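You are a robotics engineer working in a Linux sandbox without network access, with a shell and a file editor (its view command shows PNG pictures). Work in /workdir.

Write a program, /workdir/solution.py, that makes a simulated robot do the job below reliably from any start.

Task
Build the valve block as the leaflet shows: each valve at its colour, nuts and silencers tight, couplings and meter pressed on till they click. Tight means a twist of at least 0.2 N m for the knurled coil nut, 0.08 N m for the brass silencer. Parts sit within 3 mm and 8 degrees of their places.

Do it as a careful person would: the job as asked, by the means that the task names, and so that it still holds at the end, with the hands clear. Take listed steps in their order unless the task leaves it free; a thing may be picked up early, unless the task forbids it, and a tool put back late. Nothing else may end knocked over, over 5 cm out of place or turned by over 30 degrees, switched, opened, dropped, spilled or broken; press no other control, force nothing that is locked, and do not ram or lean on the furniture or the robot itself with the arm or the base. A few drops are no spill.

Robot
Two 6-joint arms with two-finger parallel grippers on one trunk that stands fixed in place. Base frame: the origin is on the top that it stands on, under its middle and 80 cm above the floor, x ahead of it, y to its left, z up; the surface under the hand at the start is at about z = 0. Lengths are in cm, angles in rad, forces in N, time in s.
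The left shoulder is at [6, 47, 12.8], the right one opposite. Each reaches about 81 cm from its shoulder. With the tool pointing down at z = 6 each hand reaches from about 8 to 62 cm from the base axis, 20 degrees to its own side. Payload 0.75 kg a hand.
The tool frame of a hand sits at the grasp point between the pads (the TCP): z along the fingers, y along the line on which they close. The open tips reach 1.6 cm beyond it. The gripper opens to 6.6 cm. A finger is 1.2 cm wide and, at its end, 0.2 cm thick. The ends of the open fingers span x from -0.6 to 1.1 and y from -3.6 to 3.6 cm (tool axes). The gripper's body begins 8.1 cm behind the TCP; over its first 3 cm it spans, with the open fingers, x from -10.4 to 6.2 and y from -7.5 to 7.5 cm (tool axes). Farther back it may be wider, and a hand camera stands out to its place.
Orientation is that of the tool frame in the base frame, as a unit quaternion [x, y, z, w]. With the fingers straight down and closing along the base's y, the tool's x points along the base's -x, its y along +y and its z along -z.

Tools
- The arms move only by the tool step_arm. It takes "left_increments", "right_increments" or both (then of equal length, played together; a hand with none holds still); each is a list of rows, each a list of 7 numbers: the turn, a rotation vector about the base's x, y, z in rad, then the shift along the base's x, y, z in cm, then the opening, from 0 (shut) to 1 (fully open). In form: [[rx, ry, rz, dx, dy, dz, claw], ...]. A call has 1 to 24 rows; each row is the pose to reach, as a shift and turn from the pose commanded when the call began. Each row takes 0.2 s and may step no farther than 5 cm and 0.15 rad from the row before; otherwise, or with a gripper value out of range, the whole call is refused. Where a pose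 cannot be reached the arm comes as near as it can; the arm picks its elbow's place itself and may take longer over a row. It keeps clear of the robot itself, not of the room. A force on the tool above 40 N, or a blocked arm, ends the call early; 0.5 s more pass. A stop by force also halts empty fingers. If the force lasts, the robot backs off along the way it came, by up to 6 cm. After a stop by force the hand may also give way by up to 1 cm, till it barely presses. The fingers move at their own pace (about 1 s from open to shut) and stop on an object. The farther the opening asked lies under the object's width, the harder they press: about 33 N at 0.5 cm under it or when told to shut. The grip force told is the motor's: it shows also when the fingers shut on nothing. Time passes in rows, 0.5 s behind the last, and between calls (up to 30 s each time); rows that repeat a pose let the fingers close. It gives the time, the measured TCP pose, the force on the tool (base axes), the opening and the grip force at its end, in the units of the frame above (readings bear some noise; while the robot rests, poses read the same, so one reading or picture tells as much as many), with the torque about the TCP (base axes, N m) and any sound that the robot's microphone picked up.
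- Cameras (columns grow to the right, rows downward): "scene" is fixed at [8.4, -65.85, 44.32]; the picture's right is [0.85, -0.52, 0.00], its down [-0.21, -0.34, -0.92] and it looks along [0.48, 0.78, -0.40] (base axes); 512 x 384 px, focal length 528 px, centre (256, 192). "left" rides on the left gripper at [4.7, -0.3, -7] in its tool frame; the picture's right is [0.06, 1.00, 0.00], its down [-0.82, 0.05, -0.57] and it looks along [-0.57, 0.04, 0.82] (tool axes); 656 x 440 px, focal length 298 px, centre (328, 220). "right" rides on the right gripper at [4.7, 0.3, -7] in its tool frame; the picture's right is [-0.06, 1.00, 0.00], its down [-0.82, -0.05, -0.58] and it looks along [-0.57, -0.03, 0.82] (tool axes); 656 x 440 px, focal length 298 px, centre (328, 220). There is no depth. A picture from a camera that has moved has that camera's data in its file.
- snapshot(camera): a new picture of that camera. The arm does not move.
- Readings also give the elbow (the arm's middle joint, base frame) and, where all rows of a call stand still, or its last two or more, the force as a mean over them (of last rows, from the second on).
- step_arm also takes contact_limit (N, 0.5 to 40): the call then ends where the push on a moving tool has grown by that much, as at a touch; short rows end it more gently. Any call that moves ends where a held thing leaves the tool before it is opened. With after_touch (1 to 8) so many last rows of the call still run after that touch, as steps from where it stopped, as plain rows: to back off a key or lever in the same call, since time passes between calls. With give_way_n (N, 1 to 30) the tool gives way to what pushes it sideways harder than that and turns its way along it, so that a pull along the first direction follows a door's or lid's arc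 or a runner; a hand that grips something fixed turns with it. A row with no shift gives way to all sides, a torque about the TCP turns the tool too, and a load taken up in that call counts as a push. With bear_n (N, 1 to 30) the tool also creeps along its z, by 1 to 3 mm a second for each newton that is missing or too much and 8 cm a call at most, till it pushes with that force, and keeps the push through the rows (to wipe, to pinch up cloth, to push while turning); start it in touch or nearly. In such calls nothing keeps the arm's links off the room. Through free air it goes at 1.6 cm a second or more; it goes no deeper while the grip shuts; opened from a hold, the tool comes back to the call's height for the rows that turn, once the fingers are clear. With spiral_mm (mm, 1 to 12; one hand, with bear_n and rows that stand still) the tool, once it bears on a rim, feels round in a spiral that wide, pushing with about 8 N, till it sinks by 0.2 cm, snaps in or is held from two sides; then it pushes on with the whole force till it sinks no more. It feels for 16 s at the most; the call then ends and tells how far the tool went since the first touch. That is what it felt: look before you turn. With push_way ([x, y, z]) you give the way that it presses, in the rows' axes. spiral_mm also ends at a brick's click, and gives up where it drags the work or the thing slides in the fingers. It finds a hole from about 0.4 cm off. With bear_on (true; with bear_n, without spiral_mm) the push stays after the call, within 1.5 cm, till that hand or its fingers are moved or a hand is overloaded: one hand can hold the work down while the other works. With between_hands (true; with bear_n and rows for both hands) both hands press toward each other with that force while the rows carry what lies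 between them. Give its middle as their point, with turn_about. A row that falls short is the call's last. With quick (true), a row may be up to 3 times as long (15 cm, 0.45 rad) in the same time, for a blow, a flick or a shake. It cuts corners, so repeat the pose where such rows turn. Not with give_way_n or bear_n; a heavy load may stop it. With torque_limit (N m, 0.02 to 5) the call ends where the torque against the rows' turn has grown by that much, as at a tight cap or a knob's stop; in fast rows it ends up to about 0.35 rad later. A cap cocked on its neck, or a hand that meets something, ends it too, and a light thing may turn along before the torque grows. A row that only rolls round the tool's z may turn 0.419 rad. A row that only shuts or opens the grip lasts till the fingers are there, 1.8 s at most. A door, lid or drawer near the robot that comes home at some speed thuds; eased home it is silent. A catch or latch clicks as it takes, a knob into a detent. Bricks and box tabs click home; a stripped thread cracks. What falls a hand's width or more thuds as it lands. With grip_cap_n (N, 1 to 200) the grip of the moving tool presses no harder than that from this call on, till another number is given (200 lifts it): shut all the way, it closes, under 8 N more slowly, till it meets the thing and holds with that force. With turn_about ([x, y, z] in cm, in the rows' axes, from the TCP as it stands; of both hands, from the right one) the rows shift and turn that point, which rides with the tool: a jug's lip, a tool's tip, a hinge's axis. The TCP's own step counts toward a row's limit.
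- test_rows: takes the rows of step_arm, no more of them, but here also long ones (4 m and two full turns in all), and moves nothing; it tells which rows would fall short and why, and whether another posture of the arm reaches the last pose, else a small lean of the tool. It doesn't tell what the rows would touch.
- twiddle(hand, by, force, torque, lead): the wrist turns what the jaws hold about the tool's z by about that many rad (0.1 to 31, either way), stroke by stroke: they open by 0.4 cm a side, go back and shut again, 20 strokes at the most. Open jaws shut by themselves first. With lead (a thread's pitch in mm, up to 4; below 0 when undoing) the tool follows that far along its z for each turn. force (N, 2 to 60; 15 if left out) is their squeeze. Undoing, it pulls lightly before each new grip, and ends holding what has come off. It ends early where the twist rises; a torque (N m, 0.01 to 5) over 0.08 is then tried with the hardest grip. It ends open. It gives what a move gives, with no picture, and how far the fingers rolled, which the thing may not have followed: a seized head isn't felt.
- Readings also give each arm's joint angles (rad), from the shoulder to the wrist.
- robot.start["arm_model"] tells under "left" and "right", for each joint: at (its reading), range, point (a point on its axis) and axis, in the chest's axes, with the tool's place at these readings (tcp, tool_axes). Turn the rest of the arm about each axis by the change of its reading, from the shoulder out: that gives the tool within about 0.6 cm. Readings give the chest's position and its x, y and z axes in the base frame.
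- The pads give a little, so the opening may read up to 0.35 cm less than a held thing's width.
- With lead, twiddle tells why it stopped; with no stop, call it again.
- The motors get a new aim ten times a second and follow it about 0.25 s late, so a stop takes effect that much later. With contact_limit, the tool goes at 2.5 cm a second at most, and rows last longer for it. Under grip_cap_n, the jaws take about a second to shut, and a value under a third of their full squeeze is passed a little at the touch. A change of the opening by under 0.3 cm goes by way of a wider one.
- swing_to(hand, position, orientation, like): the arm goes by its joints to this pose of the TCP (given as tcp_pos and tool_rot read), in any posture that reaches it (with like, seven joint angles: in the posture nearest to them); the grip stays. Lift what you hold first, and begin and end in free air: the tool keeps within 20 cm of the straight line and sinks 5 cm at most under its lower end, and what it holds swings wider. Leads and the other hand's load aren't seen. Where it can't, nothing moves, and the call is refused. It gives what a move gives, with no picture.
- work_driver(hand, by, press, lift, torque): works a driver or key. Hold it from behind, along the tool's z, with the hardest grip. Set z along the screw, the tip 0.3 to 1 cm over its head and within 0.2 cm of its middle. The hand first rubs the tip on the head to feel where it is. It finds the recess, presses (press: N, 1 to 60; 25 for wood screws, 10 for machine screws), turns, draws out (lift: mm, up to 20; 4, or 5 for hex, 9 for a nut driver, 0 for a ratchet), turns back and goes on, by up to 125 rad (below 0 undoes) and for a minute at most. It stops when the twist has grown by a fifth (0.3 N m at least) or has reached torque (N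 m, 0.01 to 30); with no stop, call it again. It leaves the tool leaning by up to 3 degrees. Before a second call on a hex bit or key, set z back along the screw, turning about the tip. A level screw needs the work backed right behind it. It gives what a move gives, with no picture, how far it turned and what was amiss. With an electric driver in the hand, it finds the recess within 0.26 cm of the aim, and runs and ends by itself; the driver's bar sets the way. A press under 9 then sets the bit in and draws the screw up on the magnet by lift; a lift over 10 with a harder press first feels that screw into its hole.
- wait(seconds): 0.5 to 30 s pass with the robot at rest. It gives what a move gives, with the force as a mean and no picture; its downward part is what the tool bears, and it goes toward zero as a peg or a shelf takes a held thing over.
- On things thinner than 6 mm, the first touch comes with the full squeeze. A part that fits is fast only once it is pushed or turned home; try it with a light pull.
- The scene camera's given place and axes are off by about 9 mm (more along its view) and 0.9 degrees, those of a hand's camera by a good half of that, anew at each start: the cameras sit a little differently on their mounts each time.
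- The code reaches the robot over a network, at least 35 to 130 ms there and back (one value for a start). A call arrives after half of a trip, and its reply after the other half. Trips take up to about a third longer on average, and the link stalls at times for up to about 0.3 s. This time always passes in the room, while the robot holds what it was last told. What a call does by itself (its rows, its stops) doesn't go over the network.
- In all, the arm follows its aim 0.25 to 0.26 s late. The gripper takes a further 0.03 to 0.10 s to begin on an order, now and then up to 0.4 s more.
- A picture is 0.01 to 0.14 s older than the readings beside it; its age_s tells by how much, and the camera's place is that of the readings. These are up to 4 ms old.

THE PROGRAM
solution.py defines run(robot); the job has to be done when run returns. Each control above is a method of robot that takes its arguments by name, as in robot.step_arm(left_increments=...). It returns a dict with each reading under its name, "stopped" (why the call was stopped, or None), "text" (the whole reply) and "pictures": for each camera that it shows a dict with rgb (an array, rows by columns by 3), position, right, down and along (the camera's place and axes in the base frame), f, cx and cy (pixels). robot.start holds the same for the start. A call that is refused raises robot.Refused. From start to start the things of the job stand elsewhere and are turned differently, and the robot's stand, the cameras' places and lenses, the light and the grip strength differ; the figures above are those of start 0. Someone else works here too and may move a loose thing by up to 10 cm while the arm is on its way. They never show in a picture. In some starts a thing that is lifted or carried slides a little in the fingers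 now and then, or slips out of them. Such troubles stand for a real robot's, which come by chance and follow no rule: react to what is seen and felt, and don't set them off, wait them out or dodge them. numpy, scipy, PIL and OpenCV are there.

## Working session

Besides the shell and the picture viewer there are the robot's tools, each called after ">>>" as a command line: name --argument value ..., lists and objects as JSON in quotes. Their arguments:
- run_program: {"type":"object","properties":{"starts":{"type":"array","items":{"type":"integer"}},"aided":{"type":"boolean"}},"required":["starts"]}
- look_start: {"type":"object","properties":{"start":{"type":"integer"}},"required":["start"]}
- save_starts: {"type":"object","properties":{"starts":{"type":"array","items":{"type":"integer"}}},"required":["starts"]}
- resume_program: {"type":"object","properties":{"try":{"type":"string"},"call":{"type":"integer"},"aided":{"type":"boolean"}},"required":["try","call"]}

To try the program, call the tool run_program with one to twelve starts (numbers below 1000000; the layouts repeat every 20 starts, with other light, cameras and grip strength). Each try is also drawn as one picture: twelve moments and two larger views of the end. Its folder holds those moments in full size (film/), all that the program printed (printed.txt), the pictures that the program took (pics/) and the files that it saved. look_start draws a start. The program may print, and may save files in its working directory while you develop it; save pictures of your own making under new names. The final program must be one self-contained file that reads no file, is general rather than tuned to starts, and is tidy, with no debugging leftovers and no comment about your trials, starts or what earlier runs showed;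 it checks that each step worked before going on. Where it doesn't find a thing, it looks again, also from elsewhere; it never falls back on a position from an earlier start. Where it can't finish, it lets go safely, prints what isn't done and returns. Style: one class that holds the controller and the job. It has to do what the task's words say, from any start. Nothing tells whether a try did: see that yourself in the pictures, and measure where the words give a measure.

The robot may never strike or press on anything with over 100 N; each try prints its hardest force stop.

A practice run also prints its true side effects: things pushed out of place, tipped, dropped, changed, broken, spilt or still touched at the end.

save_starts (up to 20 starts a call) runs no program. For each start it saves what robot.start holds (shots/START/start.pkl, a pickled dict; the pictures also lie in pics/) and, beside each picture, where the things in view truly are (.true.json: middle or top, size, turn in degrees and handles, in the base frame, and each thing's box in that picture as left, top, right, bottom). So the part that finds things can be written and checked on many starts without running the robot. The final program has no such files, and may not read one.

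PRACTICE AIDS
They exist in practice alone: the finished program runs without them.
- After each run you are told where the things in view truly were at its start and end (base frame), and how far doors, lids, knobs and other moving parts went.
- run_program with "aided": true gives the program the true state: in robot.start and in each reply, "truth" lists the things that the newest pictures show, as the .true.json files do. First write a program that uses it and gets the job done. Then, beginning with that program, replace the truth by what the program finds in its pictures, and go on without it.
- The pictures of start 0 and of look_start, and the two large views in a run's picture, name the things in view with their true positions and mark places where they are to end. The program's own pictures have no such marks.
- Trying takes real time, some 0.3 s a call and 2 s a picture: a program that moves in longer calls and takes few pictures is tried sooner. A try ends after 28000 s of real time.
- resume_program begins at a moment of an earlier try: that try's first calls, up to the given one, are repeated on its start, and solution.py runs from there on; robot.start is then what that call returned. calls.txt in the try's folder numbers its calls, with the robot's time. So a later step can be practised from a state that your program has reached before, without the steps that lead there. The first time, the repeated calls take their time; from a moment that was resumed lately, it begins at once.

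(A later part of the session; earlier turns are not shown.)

```bash
cd /workdir; cat tr.sh; for s in 712 713 714; do echo == $s; grep -E "stroke|tighten|screw_home|wind_back|inspect|sound|crack" runs/026_start$s/trace.txt 2>/dev/null | tail -48 | cut -c1-150; done | head -170
```

```text
#!/bin/bash
# tr.sh run from to [pattern to drop]
awk -v a=$2 -v b=$3 '$1>=a && $1<=b' /workdir/runs/$1/trace.txt | grep -v -E "sight_part|CHECKPOINT|stock |> choose|> plan_grip|> watch|= watch|> plan_rest|> bring|= bring|> pick|= choose|> look_again|> close_in|> align|> release${4:+|$4}" | sed -E 's/ +/ /g; s/; the commanded.*//; s/stopped in row/row/; s/\((left|right) hand\)//' | cut -c1-190
== 712
 247  356.0    = stroke 0.27 
 247  356.0   = screw_home True 
 249  360.0  > inspect right nut@(0, -6.0, 5.8)
 250  360.0   = inspect <-0.00 -6.00 5.90 y-0 t0.0> 
 299  422.1  > inspect right coupling@(-4.6, -6.0, 0.3)
 300  422.1   = inspect <-4.60 -6.00 0.15 y-0 t0.0> 
 319  444.6  > screw_home right silencer@(1.1, -11.8, 0)
 319  444.6   > stroke right 0.08 2.85 0.24
 320  448.5    = stroke 0 
 320  448.5   > wind_back right silencer@(1.1, -11.8, 0) 0.34 False
 328  459.2   > stroke right 0.08 2.85 0.24
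 329  466.7    = stroke 0 
 329  466.7   > wind_back right silencer@(1.1, -11.8, 0) 0.26 False
 337  477.4   > stroke right 0.08 2.85 0.24
 338  484.3    = stroke 0 
 338  484.3   > wind_back right silencer@(1.1, -11.8, 0) 0.18 False
 346  495.2   > stroke right 0.08 2.85 0.24
 347  504.2    = stroke 0 
 347  504.2   > wind_back right silencer@(1.1, -11.8, 0) 0.10 True
 356  514.7   > stroke right 0.12 -0.03 0.10
 357  518.4    > tighten right 0.12 -0.03
 359  521.6     = tighten 0.24 
 359  521.6    = stroke 0.24 
 359  521.6   = screw_home True [1.3s]
 361  525.2  > inspect right silencer@(1.1, -11.8, 0)
 362  525.2   = inspect <1.10 -11.80 0.16 y17 t0.0> 
 381  550.1  > screw_home right silencer@(-4.1, -11.8, 0)
 381  550.1   > stroke right 0.08 2.85 0.24
 382  553.9    = stroke 0 
 382  553.9   > wind_back right silencer@(-4.1, -11.8, 0) 0.35 False
 389  563.0   > stroke right 0.08 2.85 0.24
 390  570.1    = stroke 0 
 390  570.1   > wind_back right silencer@(-4.1, -11.8, 0) 0.26 False
 397  579.6   > stroke right 0.08 2.85 0.24
 398  587.4    = stroke 0 
 398  587.4   > wind_back right silencer@(-4.1, -11.8, 0) 0.18 False
 405  597.5   > stroke right 0.08 2.85 0.24
 406  606.1    > tighten right 0.08 2.85
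 409  610.9     = tighten 0.11 
 409  610.9    = stroke 0.11 
 409  610.9   > wind_back right silencer@(-4.1, -11.8, 0) 0.10 True
 420  623.7   > stroke right 0.12 0.88 0.10
 421  625.4    > tighten right 0.12 0.88
 423  628.5     = tighten 0.24 
 423  628.5    = stroke 0.24 
 423  628.5   = screw_home True [1.3s]
 425  632.1  > inspect right silencer@(-4.1, -11.8, 0)
 426  632.1   = inspect <-4.10 -11.80 0.12 y42 t0.0> 
== 713
 387  552.2   > stroke right 0.08 2.85 0.24
 388  556.7    = stroke 0 
 388  556.7   > wind_back right silencer@(1.1, -11.8, 0) 0.34 False
 398  569.5   > stroke right 0.08 2.85 0.24
 399  578.1    = stroke 0 
 399  578.1   > wind_back right silencer@(1.1, -11.8, 0) 0.26 False
 411  592.7   > stroke right 0.08 2.85 0.24
 412  601.7    = stroke 0 
 412  601.7   > wind_back right silencer@(1.1, -11.8, 0) 0.18 False
 421  613.0   > stroke right 0.08 2.85 0.24
 422  620.5    > tighten right 0.08 2.85
 424  623.7     = tighten 0.07 
 424  623.7    = stroke 0.07 
 424  623.7   > wind_back right silencer@(1.1, -11.8, 0) 0.10 True
 432  634.2   > stroke right 0.12 -0.13 0.10
 433  636.2    > tighten right 0.12 -0.13
 435  639.4     = tighten 0.23 
 435  639.4    = stroke 0.23 
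 435  639.4   = screw_home True [1.3s]
 437  643.1  > inspect right silencer@(1.1, -11.8, 0)
 439  643.1   = inspect <1.10 -11.80 0.16 y22 t0.0> 
 460  670.0  > screw_home right silencer@(-4.1, -11.8, 0)
 460  670.0   > stroke right 0.08 2.85 0.24
 461  672.6    = stroke 0 
 461  672.6   > wind_back right silencer@(-4.1, -11.8, 0) 0.34 False
 471  685.6   > stroke right 0.08 2.85 0.24
 472  694.7    = stroke 0 
 472  694.7   > wind_back right silencer@(-4.1, -11.8, 0) 0.26 False
 480  705.7   > stroke right 0.08 2.85 0.24
 481  711.2    = stroke 0 
 481  711.2   > wind_back right silencer@(-4.1, -11.8, 0) 0.18 False
 489  721.5   > stroke right 0.08 2.85 0.24
 490  730.2    > tighten right 0.08 2.85
 492  733.5     = tighten 0.09 
 492  733.5    = stroke 0.09 
 492  733.5   > wind_back right silencer@(-4.1, -11.8, 0) 0.10 True
 506  749.5   > stroke right 0.12 0.76 0.10
 507  750.9    > tighten right 0.12 0.76
 514  762.2     = tighten 0.13 
 514  762.2    = stroke 0.13 
 514  762.2   > wind_back right silencer@(-4.1, -11.8, 0) 0.09 True
 524  772.5   > stroke right 0.12 0.86 0.10
 525  773.5    > tighten right 0.12 0.86
 527  776.8     = tighten 0.21 
 527  776.8    = stroke 0.21 
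 527  776.8   = screw_home True [2.2s]
 529  780.4  > inspect right silencer@(-4.1, -11.8, 0)
 531  780.4   = inspect <-4.10 -11.80 0.14 y18 t0.0> 
== 714
 268  363.0   = inspect <-4.60 -6.00 0.16 y-0 t0.0> 
 281  380.4   > inspect right silencer@(1.1, -11.8, 0)
 324  424.5  > screw_home right silencer@(1.1, -11.8, 0)
 324  424.5   > stroke right 0.08 2.85 0.24
 325  429.9    = stroke 0 
 325  429.9   > wind_back right silencer@(1.1, -11.8, 0) 0.08 False
 333  440.6   > stroke right 0.08 2.85 0.24
 334  446.3    = stroke 0 
 334  446.3   > wind_back right silencer@(1.1, -11.8, 0) 0 False
 342  455.7   > stroke right 0.08 2.85 0.24
 343  464.3    = stroke 0 
 343  464.3   > wind_back right silencer@(1.1, -11.8, 0) 0 False
 351  473.9   > stroke right 0.08 2.85 0.24
 352  479.3    > tighten right 0.08 2.85
 354  482.4     = tighten 0.24 
 354  482.4    = stroke 0.24 
 354  482.4   > wind_back right silencer@(1.1, -11.8, 0) 0 True
 366  494.8   > stroke right 0.12 -0.12 0.10
 367  497.0    > tighten right 0.12 -0.12
 369  500.1     = tighten 0.27 
 369  500.1    = stroke 0.27 
 369  500.1   = screw_home True [1.3s]
 371  503.6  > inspect right silencer@(1.1, -11.8, 0)
 372  503.6   = inspect <1.10 -11.80 0.14 y23 t0.0> 
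 394  530.0  > screw_home right silencer@(-4.1, -11.8, 0)
 394  530.0   > stroke right 0.08 2.85 0.24
 395  534.2    > tighten right 0.08 2.85
 397  537.3     = tighten 0.02 
 397  537.3    = stroke 0 
 397  537.3   > wind_back right silencer@(-4.1, -11.8, 0) 0.34 False
 408  551.8   > stroke right 0.08 2.85 0.24
 409  557.2    = stroke 0 
 409  557.2   > wind_back right silencer@(-4.1, -11.8, 0) 0.26 False
 418  567.7   > stroke right 0.08 2.85 0.24
 419  575.8    = stroke 0 
 419  575.8   > wind_back right silencer@(-4.1, -11.8, 0) 0.18 False
 428  586.1   > stroke right 0.08 2.85 0.24
 429  591.9    > tighten right 0.08 2.85
 432  596.5     = tighten 0.10 
 432  596.5    = stroke 0.10 
 432  596.5   > wind_back right silencer@(-4.1, -11.8, 0) 0.10 True
 440  605.6   > stroke right 0.12 0.87 0.10
 441  608.3    > tighten right 0.12 0.87
 443  611.4     = tighten 0.30 
 443  611.4    = stroke 0.30 
 443  611.4   = screw_home True [1.4s]
 445  614.9  > inspect right silencer@(-4.1, -11.8, 0)
 446  614.9   = inspect <-4.10 -11.80 0.05 y21 t0.0> 
```

```bash
cd /workdir; for d in runs/026_*; do echo -n "$d: "; awk '/> screw_home/{printf "\n   %s:", $6} /= stroke/{printf " %s", $5} /> wind_back/{if($NF=="True") printf " |hex"} /= screw_home/{printf " => %s", $5} /Setback|!/{printf " [%s]", $0}' $d/trace.txt | cut -c1-220; echo; done; grep -il -E "crack" runs/026_*/*.txt; head -3 runs/026_start712/calls.txt
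```

```text
runs/026_start702: 
   nut@(0,: 0 0 0 0 0 0 0 0.24 => True
   silencer@(1.1,: 0 0 0 0 |hex 0.33 => True
   silencer@(-4.1,: 0 0 0.07 |hex 0 0.12 |hex 0.25 => True

runs/026_start703: 
   nut@(0,: 0 0 0 0 0 0 0 0.27 => True
   silencer@(1.1,: 0 0 0 0.11 |hex 0.34 => True
   silencer@(-4.1,: 0 0 0 0.14 |hex 0.29 => True

runs/026_start704: 
   nut@(0,: 0 0 0 0 0 0 0 0.29 => True
   silencer@(1.1,: 0 0 0 0.15 |hex 0.29 => True
   silencer@(-4.1,: 0 0 0 0.15 |hex 0.28 => True

runs/026_start705: 
   nut@(0,: 0 0 0 0 0 0 0.12 0.17 0.17 0.16 0.21 [ 288  398.3      ! close_in Setback("it isn't between the fingers")] [ 288  398.3     ! regrip Setback("it isn't between the fingers")] [ 288  398.3    ! wind_back Setbac
   nut@(0,: 0.27 0.27 => True
   silencer@(1.1,: 0 0 0 0.08 |hex 0.15 => True
   silencer@(-4.1,: 0 0 0 0.07 |hex 0.23 => True

runs/026_start707: 
   nut@(0,: 0 0 0 0 0 0 0 0.24 => True
   silencer@(1.1,: 0 0 0 0.15 |hex 0.36 => True
   silencer@(-4.1,: 0 0 0 0.13 |hex 0.40 => True

runs/026_start711: 
   nut@(0,: 0 0 0 0 0 0 0 0.25 => True
   silencer@(1.1,: 0 0 0 0.13 |hex 0.43 => True
   silencer@(-4.1,: 0 0 0 0.16 |hex 0.42 => True

runs/026_start712: 
   nut@(0,: 0 0 0 0 0 0 0 0.27 => True
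   silencer@(1.1,: 0 0 0 0 |hex 0.24 => True
   silencer@(-4.1,: 0 0 0 0.11 |hex 0.24 => True

runs/026_start713: 
   nut@(0,: 0 0 0 0 0 0 0 0.19 0.36 => True
   silencer@(1.1,: 0 0 0 0.07 |hex 0.23 => True
   silencer@(-4.1,: 0 0 0 0.09 |hex 0.13 |hex 0.21 => True

runs/026_start714: 
   nut@(0,: 0 0 0 0 0 0 0 0.23 => True [ 276  374.1    ! start_on_peg Setback('it slipped out of the fingers')] [ 276  374.1   ! bring Setback('it slipped out of the fingers')]
   silencer@(1.1,: 0 0 0 0.24 |hex 0.27 => True
   silencer@(-4.1,: 0 0 0 0.10 |hex 0.30 => True

runs/026_start717: 
   nut@(0,: 0 0 0 0 0 0 0 0.28 => True
   silencer@(1.1,: 0 0 0 0.14 |hex 0.30 => True
   silencer@(-4.1,: 0 0 0 0.12 |hex 0.14 => True

runs/026_start718: 
   nut@(0,: 0 0 0 0 0 0 0 0.27 => True
   silencer@(1.1,: 0 0 0 0.13 |hex 0.16 => True
   silencer@(-4.1,: 0 0 0 0.11 |hex 0.20 => True

runs/026_start719: 
   nut@(0,: 0 0 0 0 0 0 0 0.25 => True
   silencer@(1.1,: 0 0 0 0.13 |hex 0.38 => True
   silencer@(-4.1,: 0 0 0 0.15 |hex 0.34 => True

1 2.2 s step_arm
2 5.8 s step_arm
3 5.9 s snapshot
```

```bash
cd /workdir; cat src/f_job.py
```

```text
# ---------------------------------------------------------------- the controller and the job

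PLAY = np.array([0.3, 1.5, 0.5, 0.4, 0.45, 0.4]) * DEG   # command that a joint's friction takes up when it turns back
STIFFNESS = 22   # the newtons with which a hand presses for each cm that it is kept from its command
BLOCKED = 15   # the push from below that friction alone doesn't explain
CLEAR = 8.8   # the height at which the hand and its load pass over everything
STANDOFF = 5.5   # how far the hand stays back for a close look at a part
STROKE = 2.85   # how far the wrist rolls to either side to turn a threaded part
SHORT_STROKE = 1.4   # how far it rolls in all while it holds a silencer by the hexagon
TO_HEXAGON = at(-0.17, 0, 0.75)   # from the usual grip on a silencer to that one, in tool axes
IDLE_TORQUE = 0.035   # the share of the wrist's own friction in its torque reading

# Where the hands look at the bench from: x, y to the hand's own side, and the pitch in degrees.
SURVEYS = [[(20, 28, 0), (31, 32, 0), (41, 30, 12), (38, 12, 15), (29, 10, 0), (19, 9, 0)],
           [(14, 20, -12), (24, 44, 0), (36, 42, 10), (34, 22, 0), (33, 4, 22), (24, 3, 0), (15, 8, -10)]]
# How the hands look at the manifold to calibrate: yaw, pitch and roll in degrees, and the distance.
CALIBRATION = [(0, 0, 0, 24), (0, 28, 0, 23), (0, 10, -25, 26), (-55, 0, 0, 23), (-100, 28, 0, 28),
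               (-25, 15, 0, 27), (20, 15, -10, 25), (-75, 15, 0, 26)]


class Setback(Exception):
    """A step didn't work out, so the part has to be looked for again."""


class ValveBlockJob:
    """Calibrates both arms on the manifold, then fetches, fits and checks one part after the other."""

    def __init__(self, robot):
        self.robot = robot
        self.reply = robot.start
        self.base = np.eye(4)   # the robot's base in the manifold's frame
        self.bench = np.eye(4)   # the mat and what is round it, in the robot's base frame
        self.scene = manifold()   # with the parts that are on it
        self.seats = list(SEATS)   # those that are still to be filled
        self.loose = []   # the parts on the bench, in the robot's base frame
        self.ruled_out = []   # the places on the bench that have proved to be no part or no free spot
        self.failed_grips = []   # the tool's poses in which picking up didn't work, in the robot's base frame
        self.rests = []   # the present part, wherever it has been put down
        self.at_seat = False   # whether the present part may have got onto its peg
        self.clicked = False
        self.hands = [self.new_hand("left", 1), self.new_hand("right", -1)]

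    def new_hand(self, name, side):
        start = self.robot.start
        arm = arm_of(start, name)
        tool = self.read_pose(name)
        angles = inverse(arm, tool, arm.home)
        mount = inv(tool) @ self.camera_pose(start["pictures"][name])
        return SimpleNamespace(name=name, side=side, arm=arm, angles=angles, aim=angles, slack=np.zeros(6),
                               opening=FULL_OPENING, mount=mount, camera=mount, white=np.ones(3), errors=np.zeros(12),
                               sightings=[], held=None, parked=False)

    # ------------------------------------------------------------ readings

    def read_pose(self, name):
        return pose(Rotation.from_quat(self.reply[name + "_tool_rot"]).as_matrix(), self.reply[name + "_tcp_pos"])

    @staticmethod
    def camera_pose(picture):
        axes = np.transpose([picture["right"], picture["down"], picture["along"]])
        return pose(Rotation.from_matrix(axes).as_matrix(), picture["position"])

    def width(self, hand):
        return self.reply[hand.name + "_grip_width"]

    def twisting(self, hand):
        """The torque that a hand puts on what it screws down."""
        return self.reply[hand.name + "_moment"][2] - IDLE_TORQUE

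    def push(self, hand):
        """The force against the hand from below."""
        return self.reply[hand.name + "_ft_force"][2]

    def listen(self, reply):
        self.clicked |= "snap" in str(reply.get("heard"))

    def note_pose(self, hand, tool, near):
        angles = inverse(hand.arm, tool, near)
        angles = near if angles is None else angles
        hand.slack = (hand.slack - (angles - hand.angles)).clip(-PLAY / 2, PLAY / 2)
        hand.angles = angles

    def tool(self, hand, angles=None):
        """Where the hand truly is, in the manifold's frame."""
        angles = hand.angles if angles is None else angles
        return self.base @ forward(hand.arm, angles + hand.errors[:6])[0] @ pose(hand.errors[6:9], hand.errors[9:])

    def angles_for(self, hand, tool):
        """The readings at which the hand has this pose, or None if it can't take it."""
        flange = inv(self.base) @ tool @ inv(pose(hand.errors[6:9], hand.errors[9:]))
        angles = posture(hand.arm, leaned(hand.arm, flange))
        if angles is None:
            return None
        angles = wrapped(angles - hand.errors[:6])
        low, high = hand.arm.limits.T
        return angles if np.all((angles > low + 0.06) & (angles < high - 0.06)) else None

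    def reaches(self, hand, *tools):
        return all(self.angles_for(hand, tool) is not None for tool in tools)

    # ------------------------------------------------------------ moving

    def step(self, hand, rows, **options):
        """Plays twists of the commanded pose; tells whether all of them ran."""
        rows = [[*map(float, row), hand.opening / FULL_OPENING] for row in rows]
        self.reply = self.robot.step_arm(**{hand.name + "_increments": rows}, **options)
        self.note_pose(hand, self.read_pose(hand.name), np.array(self.reply[hand.name + "_joint angles"])[JOINTS])
        self.listen(self.reply)
        ran = not self.reply["stopped"] and "out of reach" not in self.reply["text"]
        if not ran:
            hand.aim, hand.slack = hand.angles, np.zeros(6)
        if hand.held and ("left the tool" in str(self.reply["stopped"]) or self.width(hand) < hand.held.width - 0.8):
            hand.held, self.loose = None, []
            raise Setback("it slipped out of the fingers")
        return ran

    def play(self, hand, aims, **options):
        """Commands these joint angles row by row; tells whether all rows ran."""
        for first in range(0, len(aims), 24):
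            part = aims[first:first + 24]
            start = forward(hand.arm, hand.aim)[0]
            hand.slack, hand.aim = hand.slack + part[-1] - hand.aim, part[-1]
            if not self.step(hand, [twist(start, forward(hand.arm, aim)[0]) for aim in part], **options):
                return False
        return True

    def rows_to(self, hand, start, end, pace):
        """Eases from one set of joint angles to another, by at most pace cm a row."""
        span = twist(forward(hand.arm, start)[0], forward(hand.arm, end)[0])
        turn = max(norm(span[:3]), np.abs(end - start).max())
        count = int(np.ceil(max(norm(span[3:]) / pace, turn / min(0.125, 0.05 * pace), 0.3) * 1.1 + 0.6))
        while True:
            shares = np.cumsum(np.minimum(np.minimum(np.arange(1, count + 1), np.arange(count, 0, -1)), 2.5))
            aims = [start + (end - start) * share / shares[-1] for share in shares]
            frames = [forward(hand.arm, aim)[0] for aim in [start] + aims]
            steps = np.array([twist(a, b) for a, b in zip(frames, frames[1:])])
            if norm(steps[:, :3], axis=1).max() < 0.14 and norm(steps[:, 3:], axis=1).max() < 4.7:
                return aims
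            count += 1

    def move(self, hand, *goals, pace=4.0, **options):
        """Moves through joint readings; a joint that turns back first takes up its play."""
        aims, lead, slack = [], hand.aim - hand.angles, hand.slack
        for start, goal in zip([hand.angles, *goals], goals):
            needed = np.where(np.abs(goal - start) > 0.04 * DEG, np.sign(goal - start) * 0.45 * PLAY, slack)
            lead, slack = lead + needed - slack, needed
            aims += self.rows_to(hand, start + lead, goal + lead, pace)
        return self.play(hand, aims, **options)

    @staticmethod
    def shouldered(hand, angles, height):
        """These angles, with the hand lifted by the shoulder alone, which doesn't make it sway."""
        return angles + np.eye(6)[1] * height / forward(hand.arm, angles)[1][5, 1]

    def ease_off(self, hand):
        """Lifts the command till the hand no longer presses down."""
        self.play(hand, [self.shouldered(hand, hand.aim, max(0, self.push(hand)) / STIFFNESS)])

    def reading_for(self, hand, tool):
        angles = self.angles_for(hand, tool)
        if angles is None:
            raise Setback("the hand can't take the pose")
        return angles

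    def settle(self, hand, tool, across=0.15, along=0.15, tries=4):
        """Corrects the hand's pose till it is near enough; tells whether it got there."""
        goal = self.reading_for(hand, tool)
        for left in range(tries, -1, -1):
            error = twist(self.tool(hand), self.tool(hand, goal))
            if self.push(hand) > BLOCKED:
                self.ease_off(hand)
                return False
            if norm(error[3:5]) < across and abs(error[5]) < along and norm(error[:3]) < 1.2 * DEG:
                return True
            change = goal - hand.angles
            nearer = hand.angles + np.where(np.abs(change) > 0.1 * DEG, 0.8 * change, 0)
            if not left or not self.move(hand, nearer, nearer):
                return False

    def drawn_in(self, hand, tool):
        """The nearest pose toward the shoulder that the hand takes with ease."""
        for _ in range(60):
            wrist = self.base[:3, :3] @ wrist_offset(hand.arm, inv(self.base) @ tool)
            if norm(wrist) < EASY_REACH:
                break
            tool = at(*-0.3 * wrist[:2] / norm(wrist[:2])) @ tool
        return tool

    @staticmethod
    def lowest(hand, tool):
        points = gripper(FULL_OPENING).points
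        if hand.held:
            points = np.vstack([points, apply(hand.held.pose, hand.held.kind.corners)])
        return apply(tool, points)[:, 2].min()

    def overhead(self, hand, tool):
        return self.drawn_in(hand, raised(tool, max(0, CLEAR - self.lowest(hand, tool))))

    def lift(self, hand, height):
        """Takes the hand straight up."""
        tool, steps = self.tool(hand), np.linspace(0, height, int(height / 2.5) + 2)[1:]
        goals = [self.angles_for(hand, raised(tool, step)) for step in steps if step > 1.2]
        self.move(hand, self.shouldered(hand, hand.angles, 1.0), *(goal for goal in goals if goal is not None), pace=2)

    def travel(self, hand, tool):
        """Goes up, across and down to a pose, with the other hand out of the way."""
        for other in self.hands:
            if other is not hand and not other.parked:
                self.park(other)
        hand.parked = False
        self.cross_to(hand, tool)

    def above(self, hand, angles):
        """The readings that put the hand clear of everything, over where it is at the given ones."""
        tool = self.tool(hand, angles)
        straight = self.angles_for(hand, self.overhead(hand, tool))
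        return self.shouldered(hand, angles, max(0, CLEAR - self.lowest(hand, tool))) if straight is None else straight

    def cross_to(self, hand, tool):
        span, goals = twist(self.tool(hand), tool), [self.reading_for(hand, tool)]
        if norm(span[3:5]) > 2 or norm(span[:3]) > 20 * DEG:
            up, over = self.above(hand, hand.angles), self.above(hand, goals[0])
            halfway = (up + over) / 2
            sag = CLEAR - self.lowest(hand, self.tool(hand, halfway))
            goals = [up, *([self.shouldered(hand, halfway, sag + 0.5)] if sag > 0.5 else []), over, *goals]
        distinct = [goal for goal, after in zip(goals, goals[1:])
                    if min(norm(goal - after), norm(goal - hand.angles)) > 0.01]
        if not self.move(hand, *distinct, goals[-1]):
            raise Setback("the arm was stopped on its way")

    def park(self, hand):
        self.cross_to(hand, self.base @ pointing((22, 38 * hand.side, 25)))
        hand.parked = True

    def set_fingers(self, hand, opening, rows=1):
        hand.opening = min(opening, FULL_OPENING)
        self.step(hand, np.zeros((rows, 6)))

    def bear(self, hand, force, rows=np.zeros((8, 6)), **options):
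        """Pushes the hand along its fingers with a force."""
        self.step(hand, rows, bear_n=force, **options)
        hand.aim, hand.slack = hand.angles, np.zeros(6)

    @staticmethod
    def rolled(hand):
        """How far the last joint is told to roll, clockwise as seen from behind the hand."""
        return -hand.side * hand.aim[5]

    def roll(self, hand, by, pace, still=0, **options):
        """Rolls the last joint alone, by pace rad a row; tells whether it got there."""
        shares = [*np.linspace(0, 1, int(abs(by) / pace) + 2)[1:], *[1] * still]
        return self.play(hand, [hand.aim - np.eye(6)[5] * hand.side * by * share for share in shares], **options)

    # ------------------------------------------------------------ seeing

    def look(self, hand):
        """A picture of the hand's camera, taken at rest."""
        for _ in range(4):
            before = forward(hand.arm, hand.angles)[0]
            reply = self.robot.snapshot(camera=hand.name)
            self.listen(reply)
            picture = reply["pictures"][hand.name]
            tool = self.camera_pose(picture) @ inv(hand.mount)
            self.note_pose(hand, tool, hand.angles)
            if norm(tool[:3, 3] - before[:3, 3]) < 0.13:
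                break
        view = SimpleNamespace(image=cv2.GaussianBlur(picture["rgb"].astype(np.float32), (0, 0), 0.7),
                               focal=picture["f"], centre=np.array([picture["cx"], picture["cy"]]) - 0.5,
                               hand=hand, angles=hand.angles, width=self.width(hand), greys=np.zeros((0, 3)))
        self.frame_view(view)
        return view

    def frame_view(self, view):
        view.tool = self.tool(view.hand, view.angles)
        view.camera = view.tool @ view.hand.camera
        view.hidden = silhouette(view, fingers(view.width), inv(view.hand.camera), 4)

    def calibrate_camera(self, hand, views):
        """Finds the camera's true place on the hand from the fingers, which alone stay sharp in a mean of views."""
        mean = SimpleNamespace(**{**vars(views[0]), "image": np.mean([view.image for view in views], 0)})
        fits = [fit([(mean, inv(hand.mount), None)], fingers(mean.width), np.eye(4), [0.5 * DEG] * 3 + [0.4] * 3,
                    (30, 15, 8, 4, 2), at(x, 0, z)) for x in (-0.6, 0, 0.6) for z in (-0.8, 0, 0.8)]
        hand.camera = inv(max(fits, key=SCORE).pose) @ hand.mount

    def calibrate_arms(self):
        """Fits the base's place and each arm's errors to all sightings of the manifold."""
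        spread = np.r_[0.15 * DEG, 0.15 * DEG, 1, 30, 30, 30, np.tile([2 * DEG] * 6 + [0.3 * DEG] * 3 + [0.06] * 3, 2)]
        noise = np.array([0.25 * DEG] * 3 + [0.08] * 3)
        for tolerance in (100, 30, 8, 4, 4):
            level = np.r_[np.cross(UP, self.base[:3, 2])[:2], np.zeros(4)]
            information = np.diag(spread ** -2.0)
            pull = -information @ np.r_[level, self.hands[0].errors, self.hands[1].errors]
            for index, hand in enumerate(self.hands):
                for angles, seen in hand.sightings:
                    tool = self.tool(hand, angles)
                    slope = np.zeros((6, 30))
                    slope[:, :6] = np.eye(6)
                    slope[3:, :3] = np.cross(np.eye(3), tool[:3, 3]).T
                    joints = np.kron(np.eye(2), self.base[:3, :3]) @ forward(hand.arm, angles + hand.errors[:6])[1]
                    slope[:, 6 + 12 * index:18 + 12 * index] = np.c_[joints, np.kron(np.eye(2), tool[:3, :3])]
                    slope, miss = slope / noise[:, None], twist(tool, seen) / noise
                    trust = 1 / (1 + (norm(miss) / tolerance) ** 2)
                    information += trust * slope.T @ slope
                    pull += trust * slope.T @ miss
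            change = np.linalg.solve(information, pull)
            self.base = pose(change[:3], change[3:6]) @ self.base
            for hand, errors in zip(self.hands, change[6:].reshape(2, 12)):
                hand.errors = hand.errors + errors

    def sight_manifold(self, view, search=False):
        """Corrects a view's pose by the manifold in it; tells whether that could be seen."""
        block = track_manifold(view, self.scene) if view.hand.sightings else None
        if block is None and search:
            block = find_manifold(view, inv(self.base) @ view.camera, self.scene)
            if block is not None:
                if not any(hand.sightings for hand in self.hands):
                    self.base = inv(at(*block[:3, 3], yaw_of(block)))
                    self.frame_view(view)
                block = self.base @ block
        if block is None:
            return False
        view.tool, view.camera = inv(block) @ view.tool, inv(block) @ view.camera
        return True

    def follow_manifold(self, view, search=False):
        """Shifts the job's frame to where a view shows the manifold, which stands loose on the mat."""
        expected = view.tool
        if not self.sight_manifold(view, search):
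            return False
        turn = twist(expected, view.tool)[2]
        self.base = at(*view.tool[:3, 3], turn) @ at(*-expected[:3, 3]) @ self.base
        return True

    def survey(self, hand, stations):
        views = []
        for x, y, pitch in stations:
            self.travel(hand, self.drawn_in(hand, self.base @ pointing((x, y * hand.side, 23), 0, pitch * DEG)))
            views.append(self.look(hand))
        return views

    def view_of(self, hand, point, yaw, pitch, roll, distance):
        """A picture with a point in its middle; the angles are in degrees and mirrored for the right hand."""
        tool = pointing((0, 0, 0), yaw * hand.side * DEG, pitch * DEG, roll * hand.side * DEG)
        tool = at(*point - apply(tool, np.array([4.7, 0, -7]) + np.array([-0.2, 0, 0.98]) * distance)) @ tool
        self.travel(hand, self.overhead(hand, raised(tool, max(0, 13.5 - tool[2, 3]))))
        return self.look(hand)

    def add_sighting(self, view):
        self.frame_view(view)
        if self.sight_manifold(view, search=True):
            view.hand.sightings.append((view.angles, view.tool))
            self.calibrate_arms()
            view.greys = colours_at(view, [(x, y, 0) for x in (-5.5, -3.5, -1.5, 2.4) for y in (-9, -3, 3, 9)])

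    def calibrate(self):
        """Finds the manifold, and by it the errors of the arms and cameras. Gives the views that it took."""
        views = []
        for stations in SURVEYS:
            for hand in self.hands:
                fresh = self.survey(hand, stations)
                views += fresh
                self.calibrate_camera(hand, [view for view in views if view.hand is hand])
                for view in fresh[::-1]:
                    self.add_sighting(view)
            if any(hand.sightings for hand in self.hands):
                break
        else:
            raise Setback("the manifold isn't in sight")
        for hand in self.hands[::-1]:
            enough = len(hand.sightings) + 5
            for stance in CALIBRATION:
                if len(hand.sightings) < enough:
                    views.append(self.view_of(hand, (-2, 0, 0), *stance))
                    self.add_sighting(views[-1])
            if len(hand.sightings) < 3:
                raise Setback(f"the {hand.name} camera doesn't show the manifold")
            greys = np.vstack([view.greys for view in views if view.hand is hand])
            greys = greys[greys.max(1) < 235]
            hand.white = np.median(greys / greys.mean(1, keepdims=True), 0)
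        self.bench = inv(self.base)
        return views
```

```bash
cd /workdir; grep -n -E "True$" runs/026_start711/trace.txt | head; awk '$1>=335 && $1<=342' runs/026_start711/trace.txt | cut -c1-260; echo; awk '$1>=392 && $1<=399' runs/026_start711/trace.txt | cut -c1-260
```

```text
817: 312  481.4   > wind_back right silencer@(1.1, -11.8, 0) 0.10 True
821: 315  487.4    > regrip right silencer@(1.1, -11.8, 0) <1.10 -11.80 0.10 y0 t0.0> True
961: 385  601.6   > wind_back right silencer@(-4.1, -11.8, 0) 0.10 True
965: 388  607.5    > regrip right silencer@(-4.1, -11.8, 0) <-4.10 -11.80 0.10 y0 t0.0> True
 335  514.6     step r 2  <-1.48 -19.01 0.49 y15 t0.0> F [-3.4, -4.8, 0.5] Mz 0.03 w 3.55 g 0.0  q6 0.77/0.73  
 336  514.6       note close 0.81 <-1.58 -18.93 -2.19 y3 t0.3>
 337  516.0     step r 1  <-1.43 -18.97 0.48 y16 t0.1> F [-4.5, -6.1, 0.3] Mz 0.02 w 1.42 g 33.1  q6 0.77/0.73  
 337  516.0     = close_in {kind=silencer pose=<0.12 0.00 2.66 y13 t0.0> width=1.42} 
 338  517.9    step r 6  <-1.54 -19.05 5.01 y15 t0.2> F [0.4, 0.9, -5.9] Mz 0.0 w 1.42 g 33.0 y-90.0 t1 foot 2.30 q6 0.77/0.73  
 338  517.9    = pick (right, True) [1.8s]
 338  517.9   > start_on_peg right silencer@(-4.1, -11.8, 0)
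 339  520.1    step r 8  <-3.81 -11.48 11.21 y1 t0.7> F [-2.5, -7.7, -4.1] Mz 0.05 w 1.42 g 32.7 y-105.0 t1 foot 8.50 q6 1.20/1.19  
 339  520.1    > watch right
 340  520.1       held <0.16 -0.01 2.65 y13 t0.0> part at <-3.82 -11.44 8.57 y-12 t0.7> drift [0.18 0.05 0.  ] TRUE [20.2, -16.9, 14.5] y-105.0 t1 foot 8.50
 340  520.1     = watch (view340, True) 
 341  521.8    step r 4  <-3.67 -11.50 5.58 y-0 t0.3> F [0.7, 1.1, 3.9] Mz -0.01 w 1.42 g 33.6 y-106.0 t0 foot 2.90 q6 1.22/1.22  
 342  523.0    step r 3  <-4.22 -11.79 3.69 y0 t0.3> F [0.4, 1.1, 5.5] Mz -0.08 w 1.42 g 33.1 y-106.0 t0 foot 1.00 q6 1.23/1.22  
 342  523.0    > align right <-4.10 -11.80 1.21 y-13 t0.0>

 392  611.6     step r 3  <-4.09 -11.52 1.97 y96 t0.3> F [0.8, 1.9, 4.8] Mz -0.04 w 2.98 g 0.0  q6 -0.43/-0.44  
 392  611.6     > close_in right silencer <-4.10 -11.80 0.10 y0 t0.0> 0.10 <-0.03 0.25 2.00 y96 t0.0> 1.60
 393  611.6        note close 0.82 <-4.01 -11.92 0.12 y-13 t0.3>
 394  613.0      step r 1  <-4.10 -11.55 1.94 y96 t0.3> F [1.0, 1.5, 5.7] Mz -0.09 w 1.75 g 33.1  q6 -0.43/-0.44  
 394  613.0      = close_in {kind=silencer pose=<0.38 0.00 1.83 y109 t0.0> width=1.75} 
 394  613.0   > stroke right 0.12 0.96 0.10
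 395  615.1    step r 14 {'torque_limit': 0.10600000000000001} <-4.01 -11.56 1.93 y76 t0.1> F [-2.0, -0.6, -2.2] Mz -0.08 w 1.56 g 33.2 y-105.0 t0 foot 0.00 q6 -0.08/-0.08 stopped in row 6 (right hand): the torque grew by the amount asked; the commanded pose i
 395  615.1    > tighten right 0.12 0.96
 396  616.7     step r 5  <-4.02 -11.56 1.93 y75 t0.3> F [1.8, 2.5, 3.7] Mz 0.38 w 1.56 g 33.2 y-105.0 t0 foot 0.00 q6 -0.06/-0.01  
 397  618.3     step r 5  <-4.00 -11.55 1.93 y72 t0.2> F [0.5, 0.0, -0.3] Mz 0.53 w 1.61 g 32.5 y-105.0 t0 foot 0.00 q6 -0.02/0.06  
 397  618.3     = tighten 0.42 
 397  618.3    = stroke 0.42 
 397  618.3   = screw_home True [1.4s]
 397  618.3  > is_stuck right silencer@(-4.1, -11.8, 0) True 0
 397  618.3   = is_stuck False 
 397  618.3  > release right
 398  619.7   step r 3  <-4.00 -11.47 1.93 y69 t0.3> F [-1.2, -2.0, -0.8] Mz -0.02 w 3.1 g 0.0  q6 0.05/0.06  
 399  621.9   step r 8  <-4.01 -11.61 7.26 y69 t0.5> F [0.0, 0.3, -6.9] Mz -0.01 w 3.1 g 0.1  q6 0.05/0.06  
 399  621.9  > inspect right silencer@(-4.1, -11.8, 0)
```

```bash
cd /workdir; cat dev/wrap.py | head -120
```

```text
# ================================================================ development wrapper
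import pickle, time, traceback, os
np.set_printoptions(precision=2, suppress=True, linewidth=220)
ALL_KINDS = {k.name: k for k in [GASKET, *VALVES.values(), COIL, NUT, COUPLING, SILENCER, METER]}
class Pk(pickle.Pickler):
    def persistent_id(p, o):
        if isinstance(o, SimpleNamespace) and any(o is k for k in ALL_KINDS.values()): return ('kind', o.name)
        if isinstance(o, Shape): return ('shape', tuple(o))
        if isinstance(o, Seat): return ('seat', o.kind.name, o.place)
class Up(pickle.Unpickler):
    def persistent_load(p, i):
        return ALL_KINDS[i[1]] if i[0] == 'kind' else Shape(*i[1]) if i[0] == 'shape' else next(s for s in SEATS if s.kind.name == i[1] and s.place == i[2])
class Proxy:
    def __init__(p, robot): p.robot = robot; p.start = robot.start; p.Refused = robot.Refused; p.n = 0; p.last = robot.start; p.t = 0
    def __getattr__(p, name):
        def f(**k):
            p.n += 1
            if p.t > STOP_AT + 150: raise SystemExit
            r = getattr(p.robot, name)(**k); p.last = r; p.t = r.get('t', p.t); return r
        return f
def brief(o):
    if isinstance(o, np.ndarray):
        if o.shape == (4, 4):
            f = o @ pose((0, np.pi, 0)) if o[2, 2] < -.5 else o
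            return f"<{o[0,3]:.2f} {o[1,3]:.2f} {o[2,3]:.2f} y{yaw_of(f)/DEG:.0f} t{tilt_of(f)/DEG:.1f}>"
        return str(o) if o.size < 7 else f'arr{o.shape}'
    if isinstance(o, Seat): return f'{o.kind.name}@{o.place}'
    if isinstance(o, (float, np.floating)): return f'{o:.2f}'
    if isinstance(o, (tuple, list)): return '(' + ', '.join(map(brief, o[:6])) + (')' if len(o) < 7 else f', ..{len(o)})')
    if isinstance(o, SimpleNamespace):
        if hasattr(o, 'name'): return o.name
        if hasattr(o, 'image'): return f'view{getattr(o, "n", "")}'
        return '{' + ' '.join(f'{k}={brief(v)}' for k, v in vars(o).items() if k not in ('edges', 'information')) + '}'
    return str(o)
class Dev(ValveBlockJob):
    def __init__(s, robot, resume=None):
        s.out = open('trace.txt', 'w', buffering=1); s.depth = 0; s.log = []; s.stack = []; robot = Proxy(robot)
        super().__init__(robot) if not resume else None
        s.summary = []; job = JOBS.get(int(os.getcwd().split('start')[-1]))
        if job and not resume: s.seats = [SEATS[i] for i in job]
        if resume:
            d = Up(open(resume, 'rb')).load(); robot.n = d.pop('n'); vars(s).update(d); s.robot = robot; s.resumed = True
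    def say(s, *a): print(f'{s.robot.n:4d} {s.robot.t:6.1f} ' + ' ' * s.depth + ' '.join(map(str, a)), file=s.out)
    def note(s, *a): s.say('  note', *map(brief, a))
    def checkpoint(s, name):
        d = {k: v for k, v in vars(s).items() if k not in ('robot', 'out', 'log', 'depth', 'stack')}
        d['reply'] = {k: v for k, v in s.reply.items() if k != 'pictures'}; d['n'] = s.robot.n
        Pk(open(name + '.pkl', 'wb')).dump(d); s.say('CHECKPOINT', name, s.robot.n)
    def calibrate(s):
        return [] if getattr(s, 'resumed', False) else super().calibrate()
    def take_stock(s, views):
        if not views: return
        seats = s.seats
        if not s.summary and not s.loose: s.seats = list(SEATS)
        super().take_stock(views); s.seats = seats
        for p in s.loose: s.say('   stock', p.kind.name, brief(s.base @ p.place), brief(p.merit), p.level)
    def fill(s, seat):
        s.checkpoint(f'c{SEATS.index(seat)}'); s.save()
        if s.robot.t > STOP_AT: return False
        t, n = s.robot.t, s.robot.n
        try: ok = super().fill(seat)
        except Exception:
            ok = False; print(traceback.format_exc()[-500:]); s.say(traceback.format_exc()); s.let_go(seat, True)
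        s.summary.append(f"{seat.kind.name[:3]}{s.robot.t - t:.0f}{'' if ok else 'FAIL'}")
        return True
    def step(s, hand, rows, **o):
        try: return super().step(hand, rows, **o)
        finally:
            r = s.reply; n = hand.name
            extra = [l for l in r['text'].split('\n') if not l.startswith(('left', 'right', 'chest', 't:', 'stopped'))]
            s.say('step', n[0], len(rows), o or '', brief(s.tool(hand)), 'F', r[n + '_ft_force'], 'Mz', r[n + '_moment'][2], 'w', r[n + '_grip_width'], 'g', r[n + '_gripper_force'], s.spin(hand), 'q6 %.2f/%.2f' % (hand.angles[5], hand.aim[5]), r['stopped'] or '', extra or '')
    def spin(s, hand):
        if not (hand.held and hand.held.kind.torque): return ''
        t = s.true(hand.held.kind, s.held_pose(hand)); return t[t.find('] y') + 2:] if t else ''
    def look(s, hand):
        v = super().look(hand); v.n = s.robot.n
        T = s.robot.last.get('truth')
        s.log.append(dict(n=v.n, hand=hand.name, focal=v.focal, centre=v.centre, angles=v.angles, width=v.width, tool=v.tool, camera=v.camera, eye=hand.camera, white=hand.white, base=s.base.copy(), truth=T, tag='/'.join(s.stack[-2:]), left=len(s.seats), held=hand.held and (hand.held.kind.name, hand.held.pose)))
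        return v
    def watch(s, hand, search=False, pushed=False):
        b = s.base.copy(); t = s.tool(hand); r = super().watch(hand, search, pushed); P = s.held_pose(hand)
        s.say('  held', brief(hand.held.pose), 'part at', brief(P), 'drift', (s.tool(hand) - t)[:3, 3], s.true(hand.held.kind, P)); return r
    def true(s, kind, P):
        c = apply(inv(s.base) @ P, kind.middle); key = {'nut': 'nut', 'coil': 'solenoid coil'}.get(kind.name, kind.name)
        T = [t for t in s.robot.last.get('truth') or [] if key in t['name']]
        if not T: return ''
        t = min(T, key=lambda t: norm(t['centre'] - c)); return f"TRUE {t['centre']} y{t['yaw']} t{t['tilt']} foot {t['foot_top_z'][0] - 4.5:.2f}"
    def missing(s, kind): return max(0, super().missing(kind))
    def choose(s, seat):
        part = super().choose(seat)
        return min((p for p in s.loose if p.kind is seat.kind), key=lambda p: (p.stands, p is not part)) if JOBS and not any(p.merit == 1 for p in s.loose if p.kind is seat.kind) else part
    def save(s):
        pickle.dump(dict(views=s.log, start={k: v for k, v in s.robot.start.items() if k != 'pictures'}), open('views.pkl', 'wb'))
def traced(name):
    inner = getattr(Dev, name)
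    def f(s, *a, **k):
        s.say('>', name, *map(brief, a)); s.depth += 1; s.stack.append(name); t = time.process_time()
        try:
            r = inner(s, *a, **k); t = time.process_time() - t
            if r is not None: s.say('=', name, brief(r), f'[{t:.1f}s]' if t > 1 else '')
            return r
        except Exception as e: s.say('!', name, repr(e)); raise
        finally: s.depth -= 1; s.stack.pop()
    setattr(Dev, name, f)
for _n in TRACED:
    if hasattr(Dev, _n): traced(_n)
def run(robot):
    s = Dev(robot, RESUME); inner = close_up
    def noted(*a): f = inner(*a); s.note('close', f.score, f.pose); return f
    globals()['close_up'] = noted
    import builtins, resource
    said = {}
    def quiet(*a):
        s.say('PRINT', *a)
        if not str(a[0]).endswith('fitted'): said.setdefault(str(a[0])[:60], []).append(s.robot.n)
    globals()['print'] = lambda *a, **k: builtins.print(*a, **k) if k else quiet(*a)
    try: s.run()
    except SystemExit: builtins.print('CUT OFF')
```

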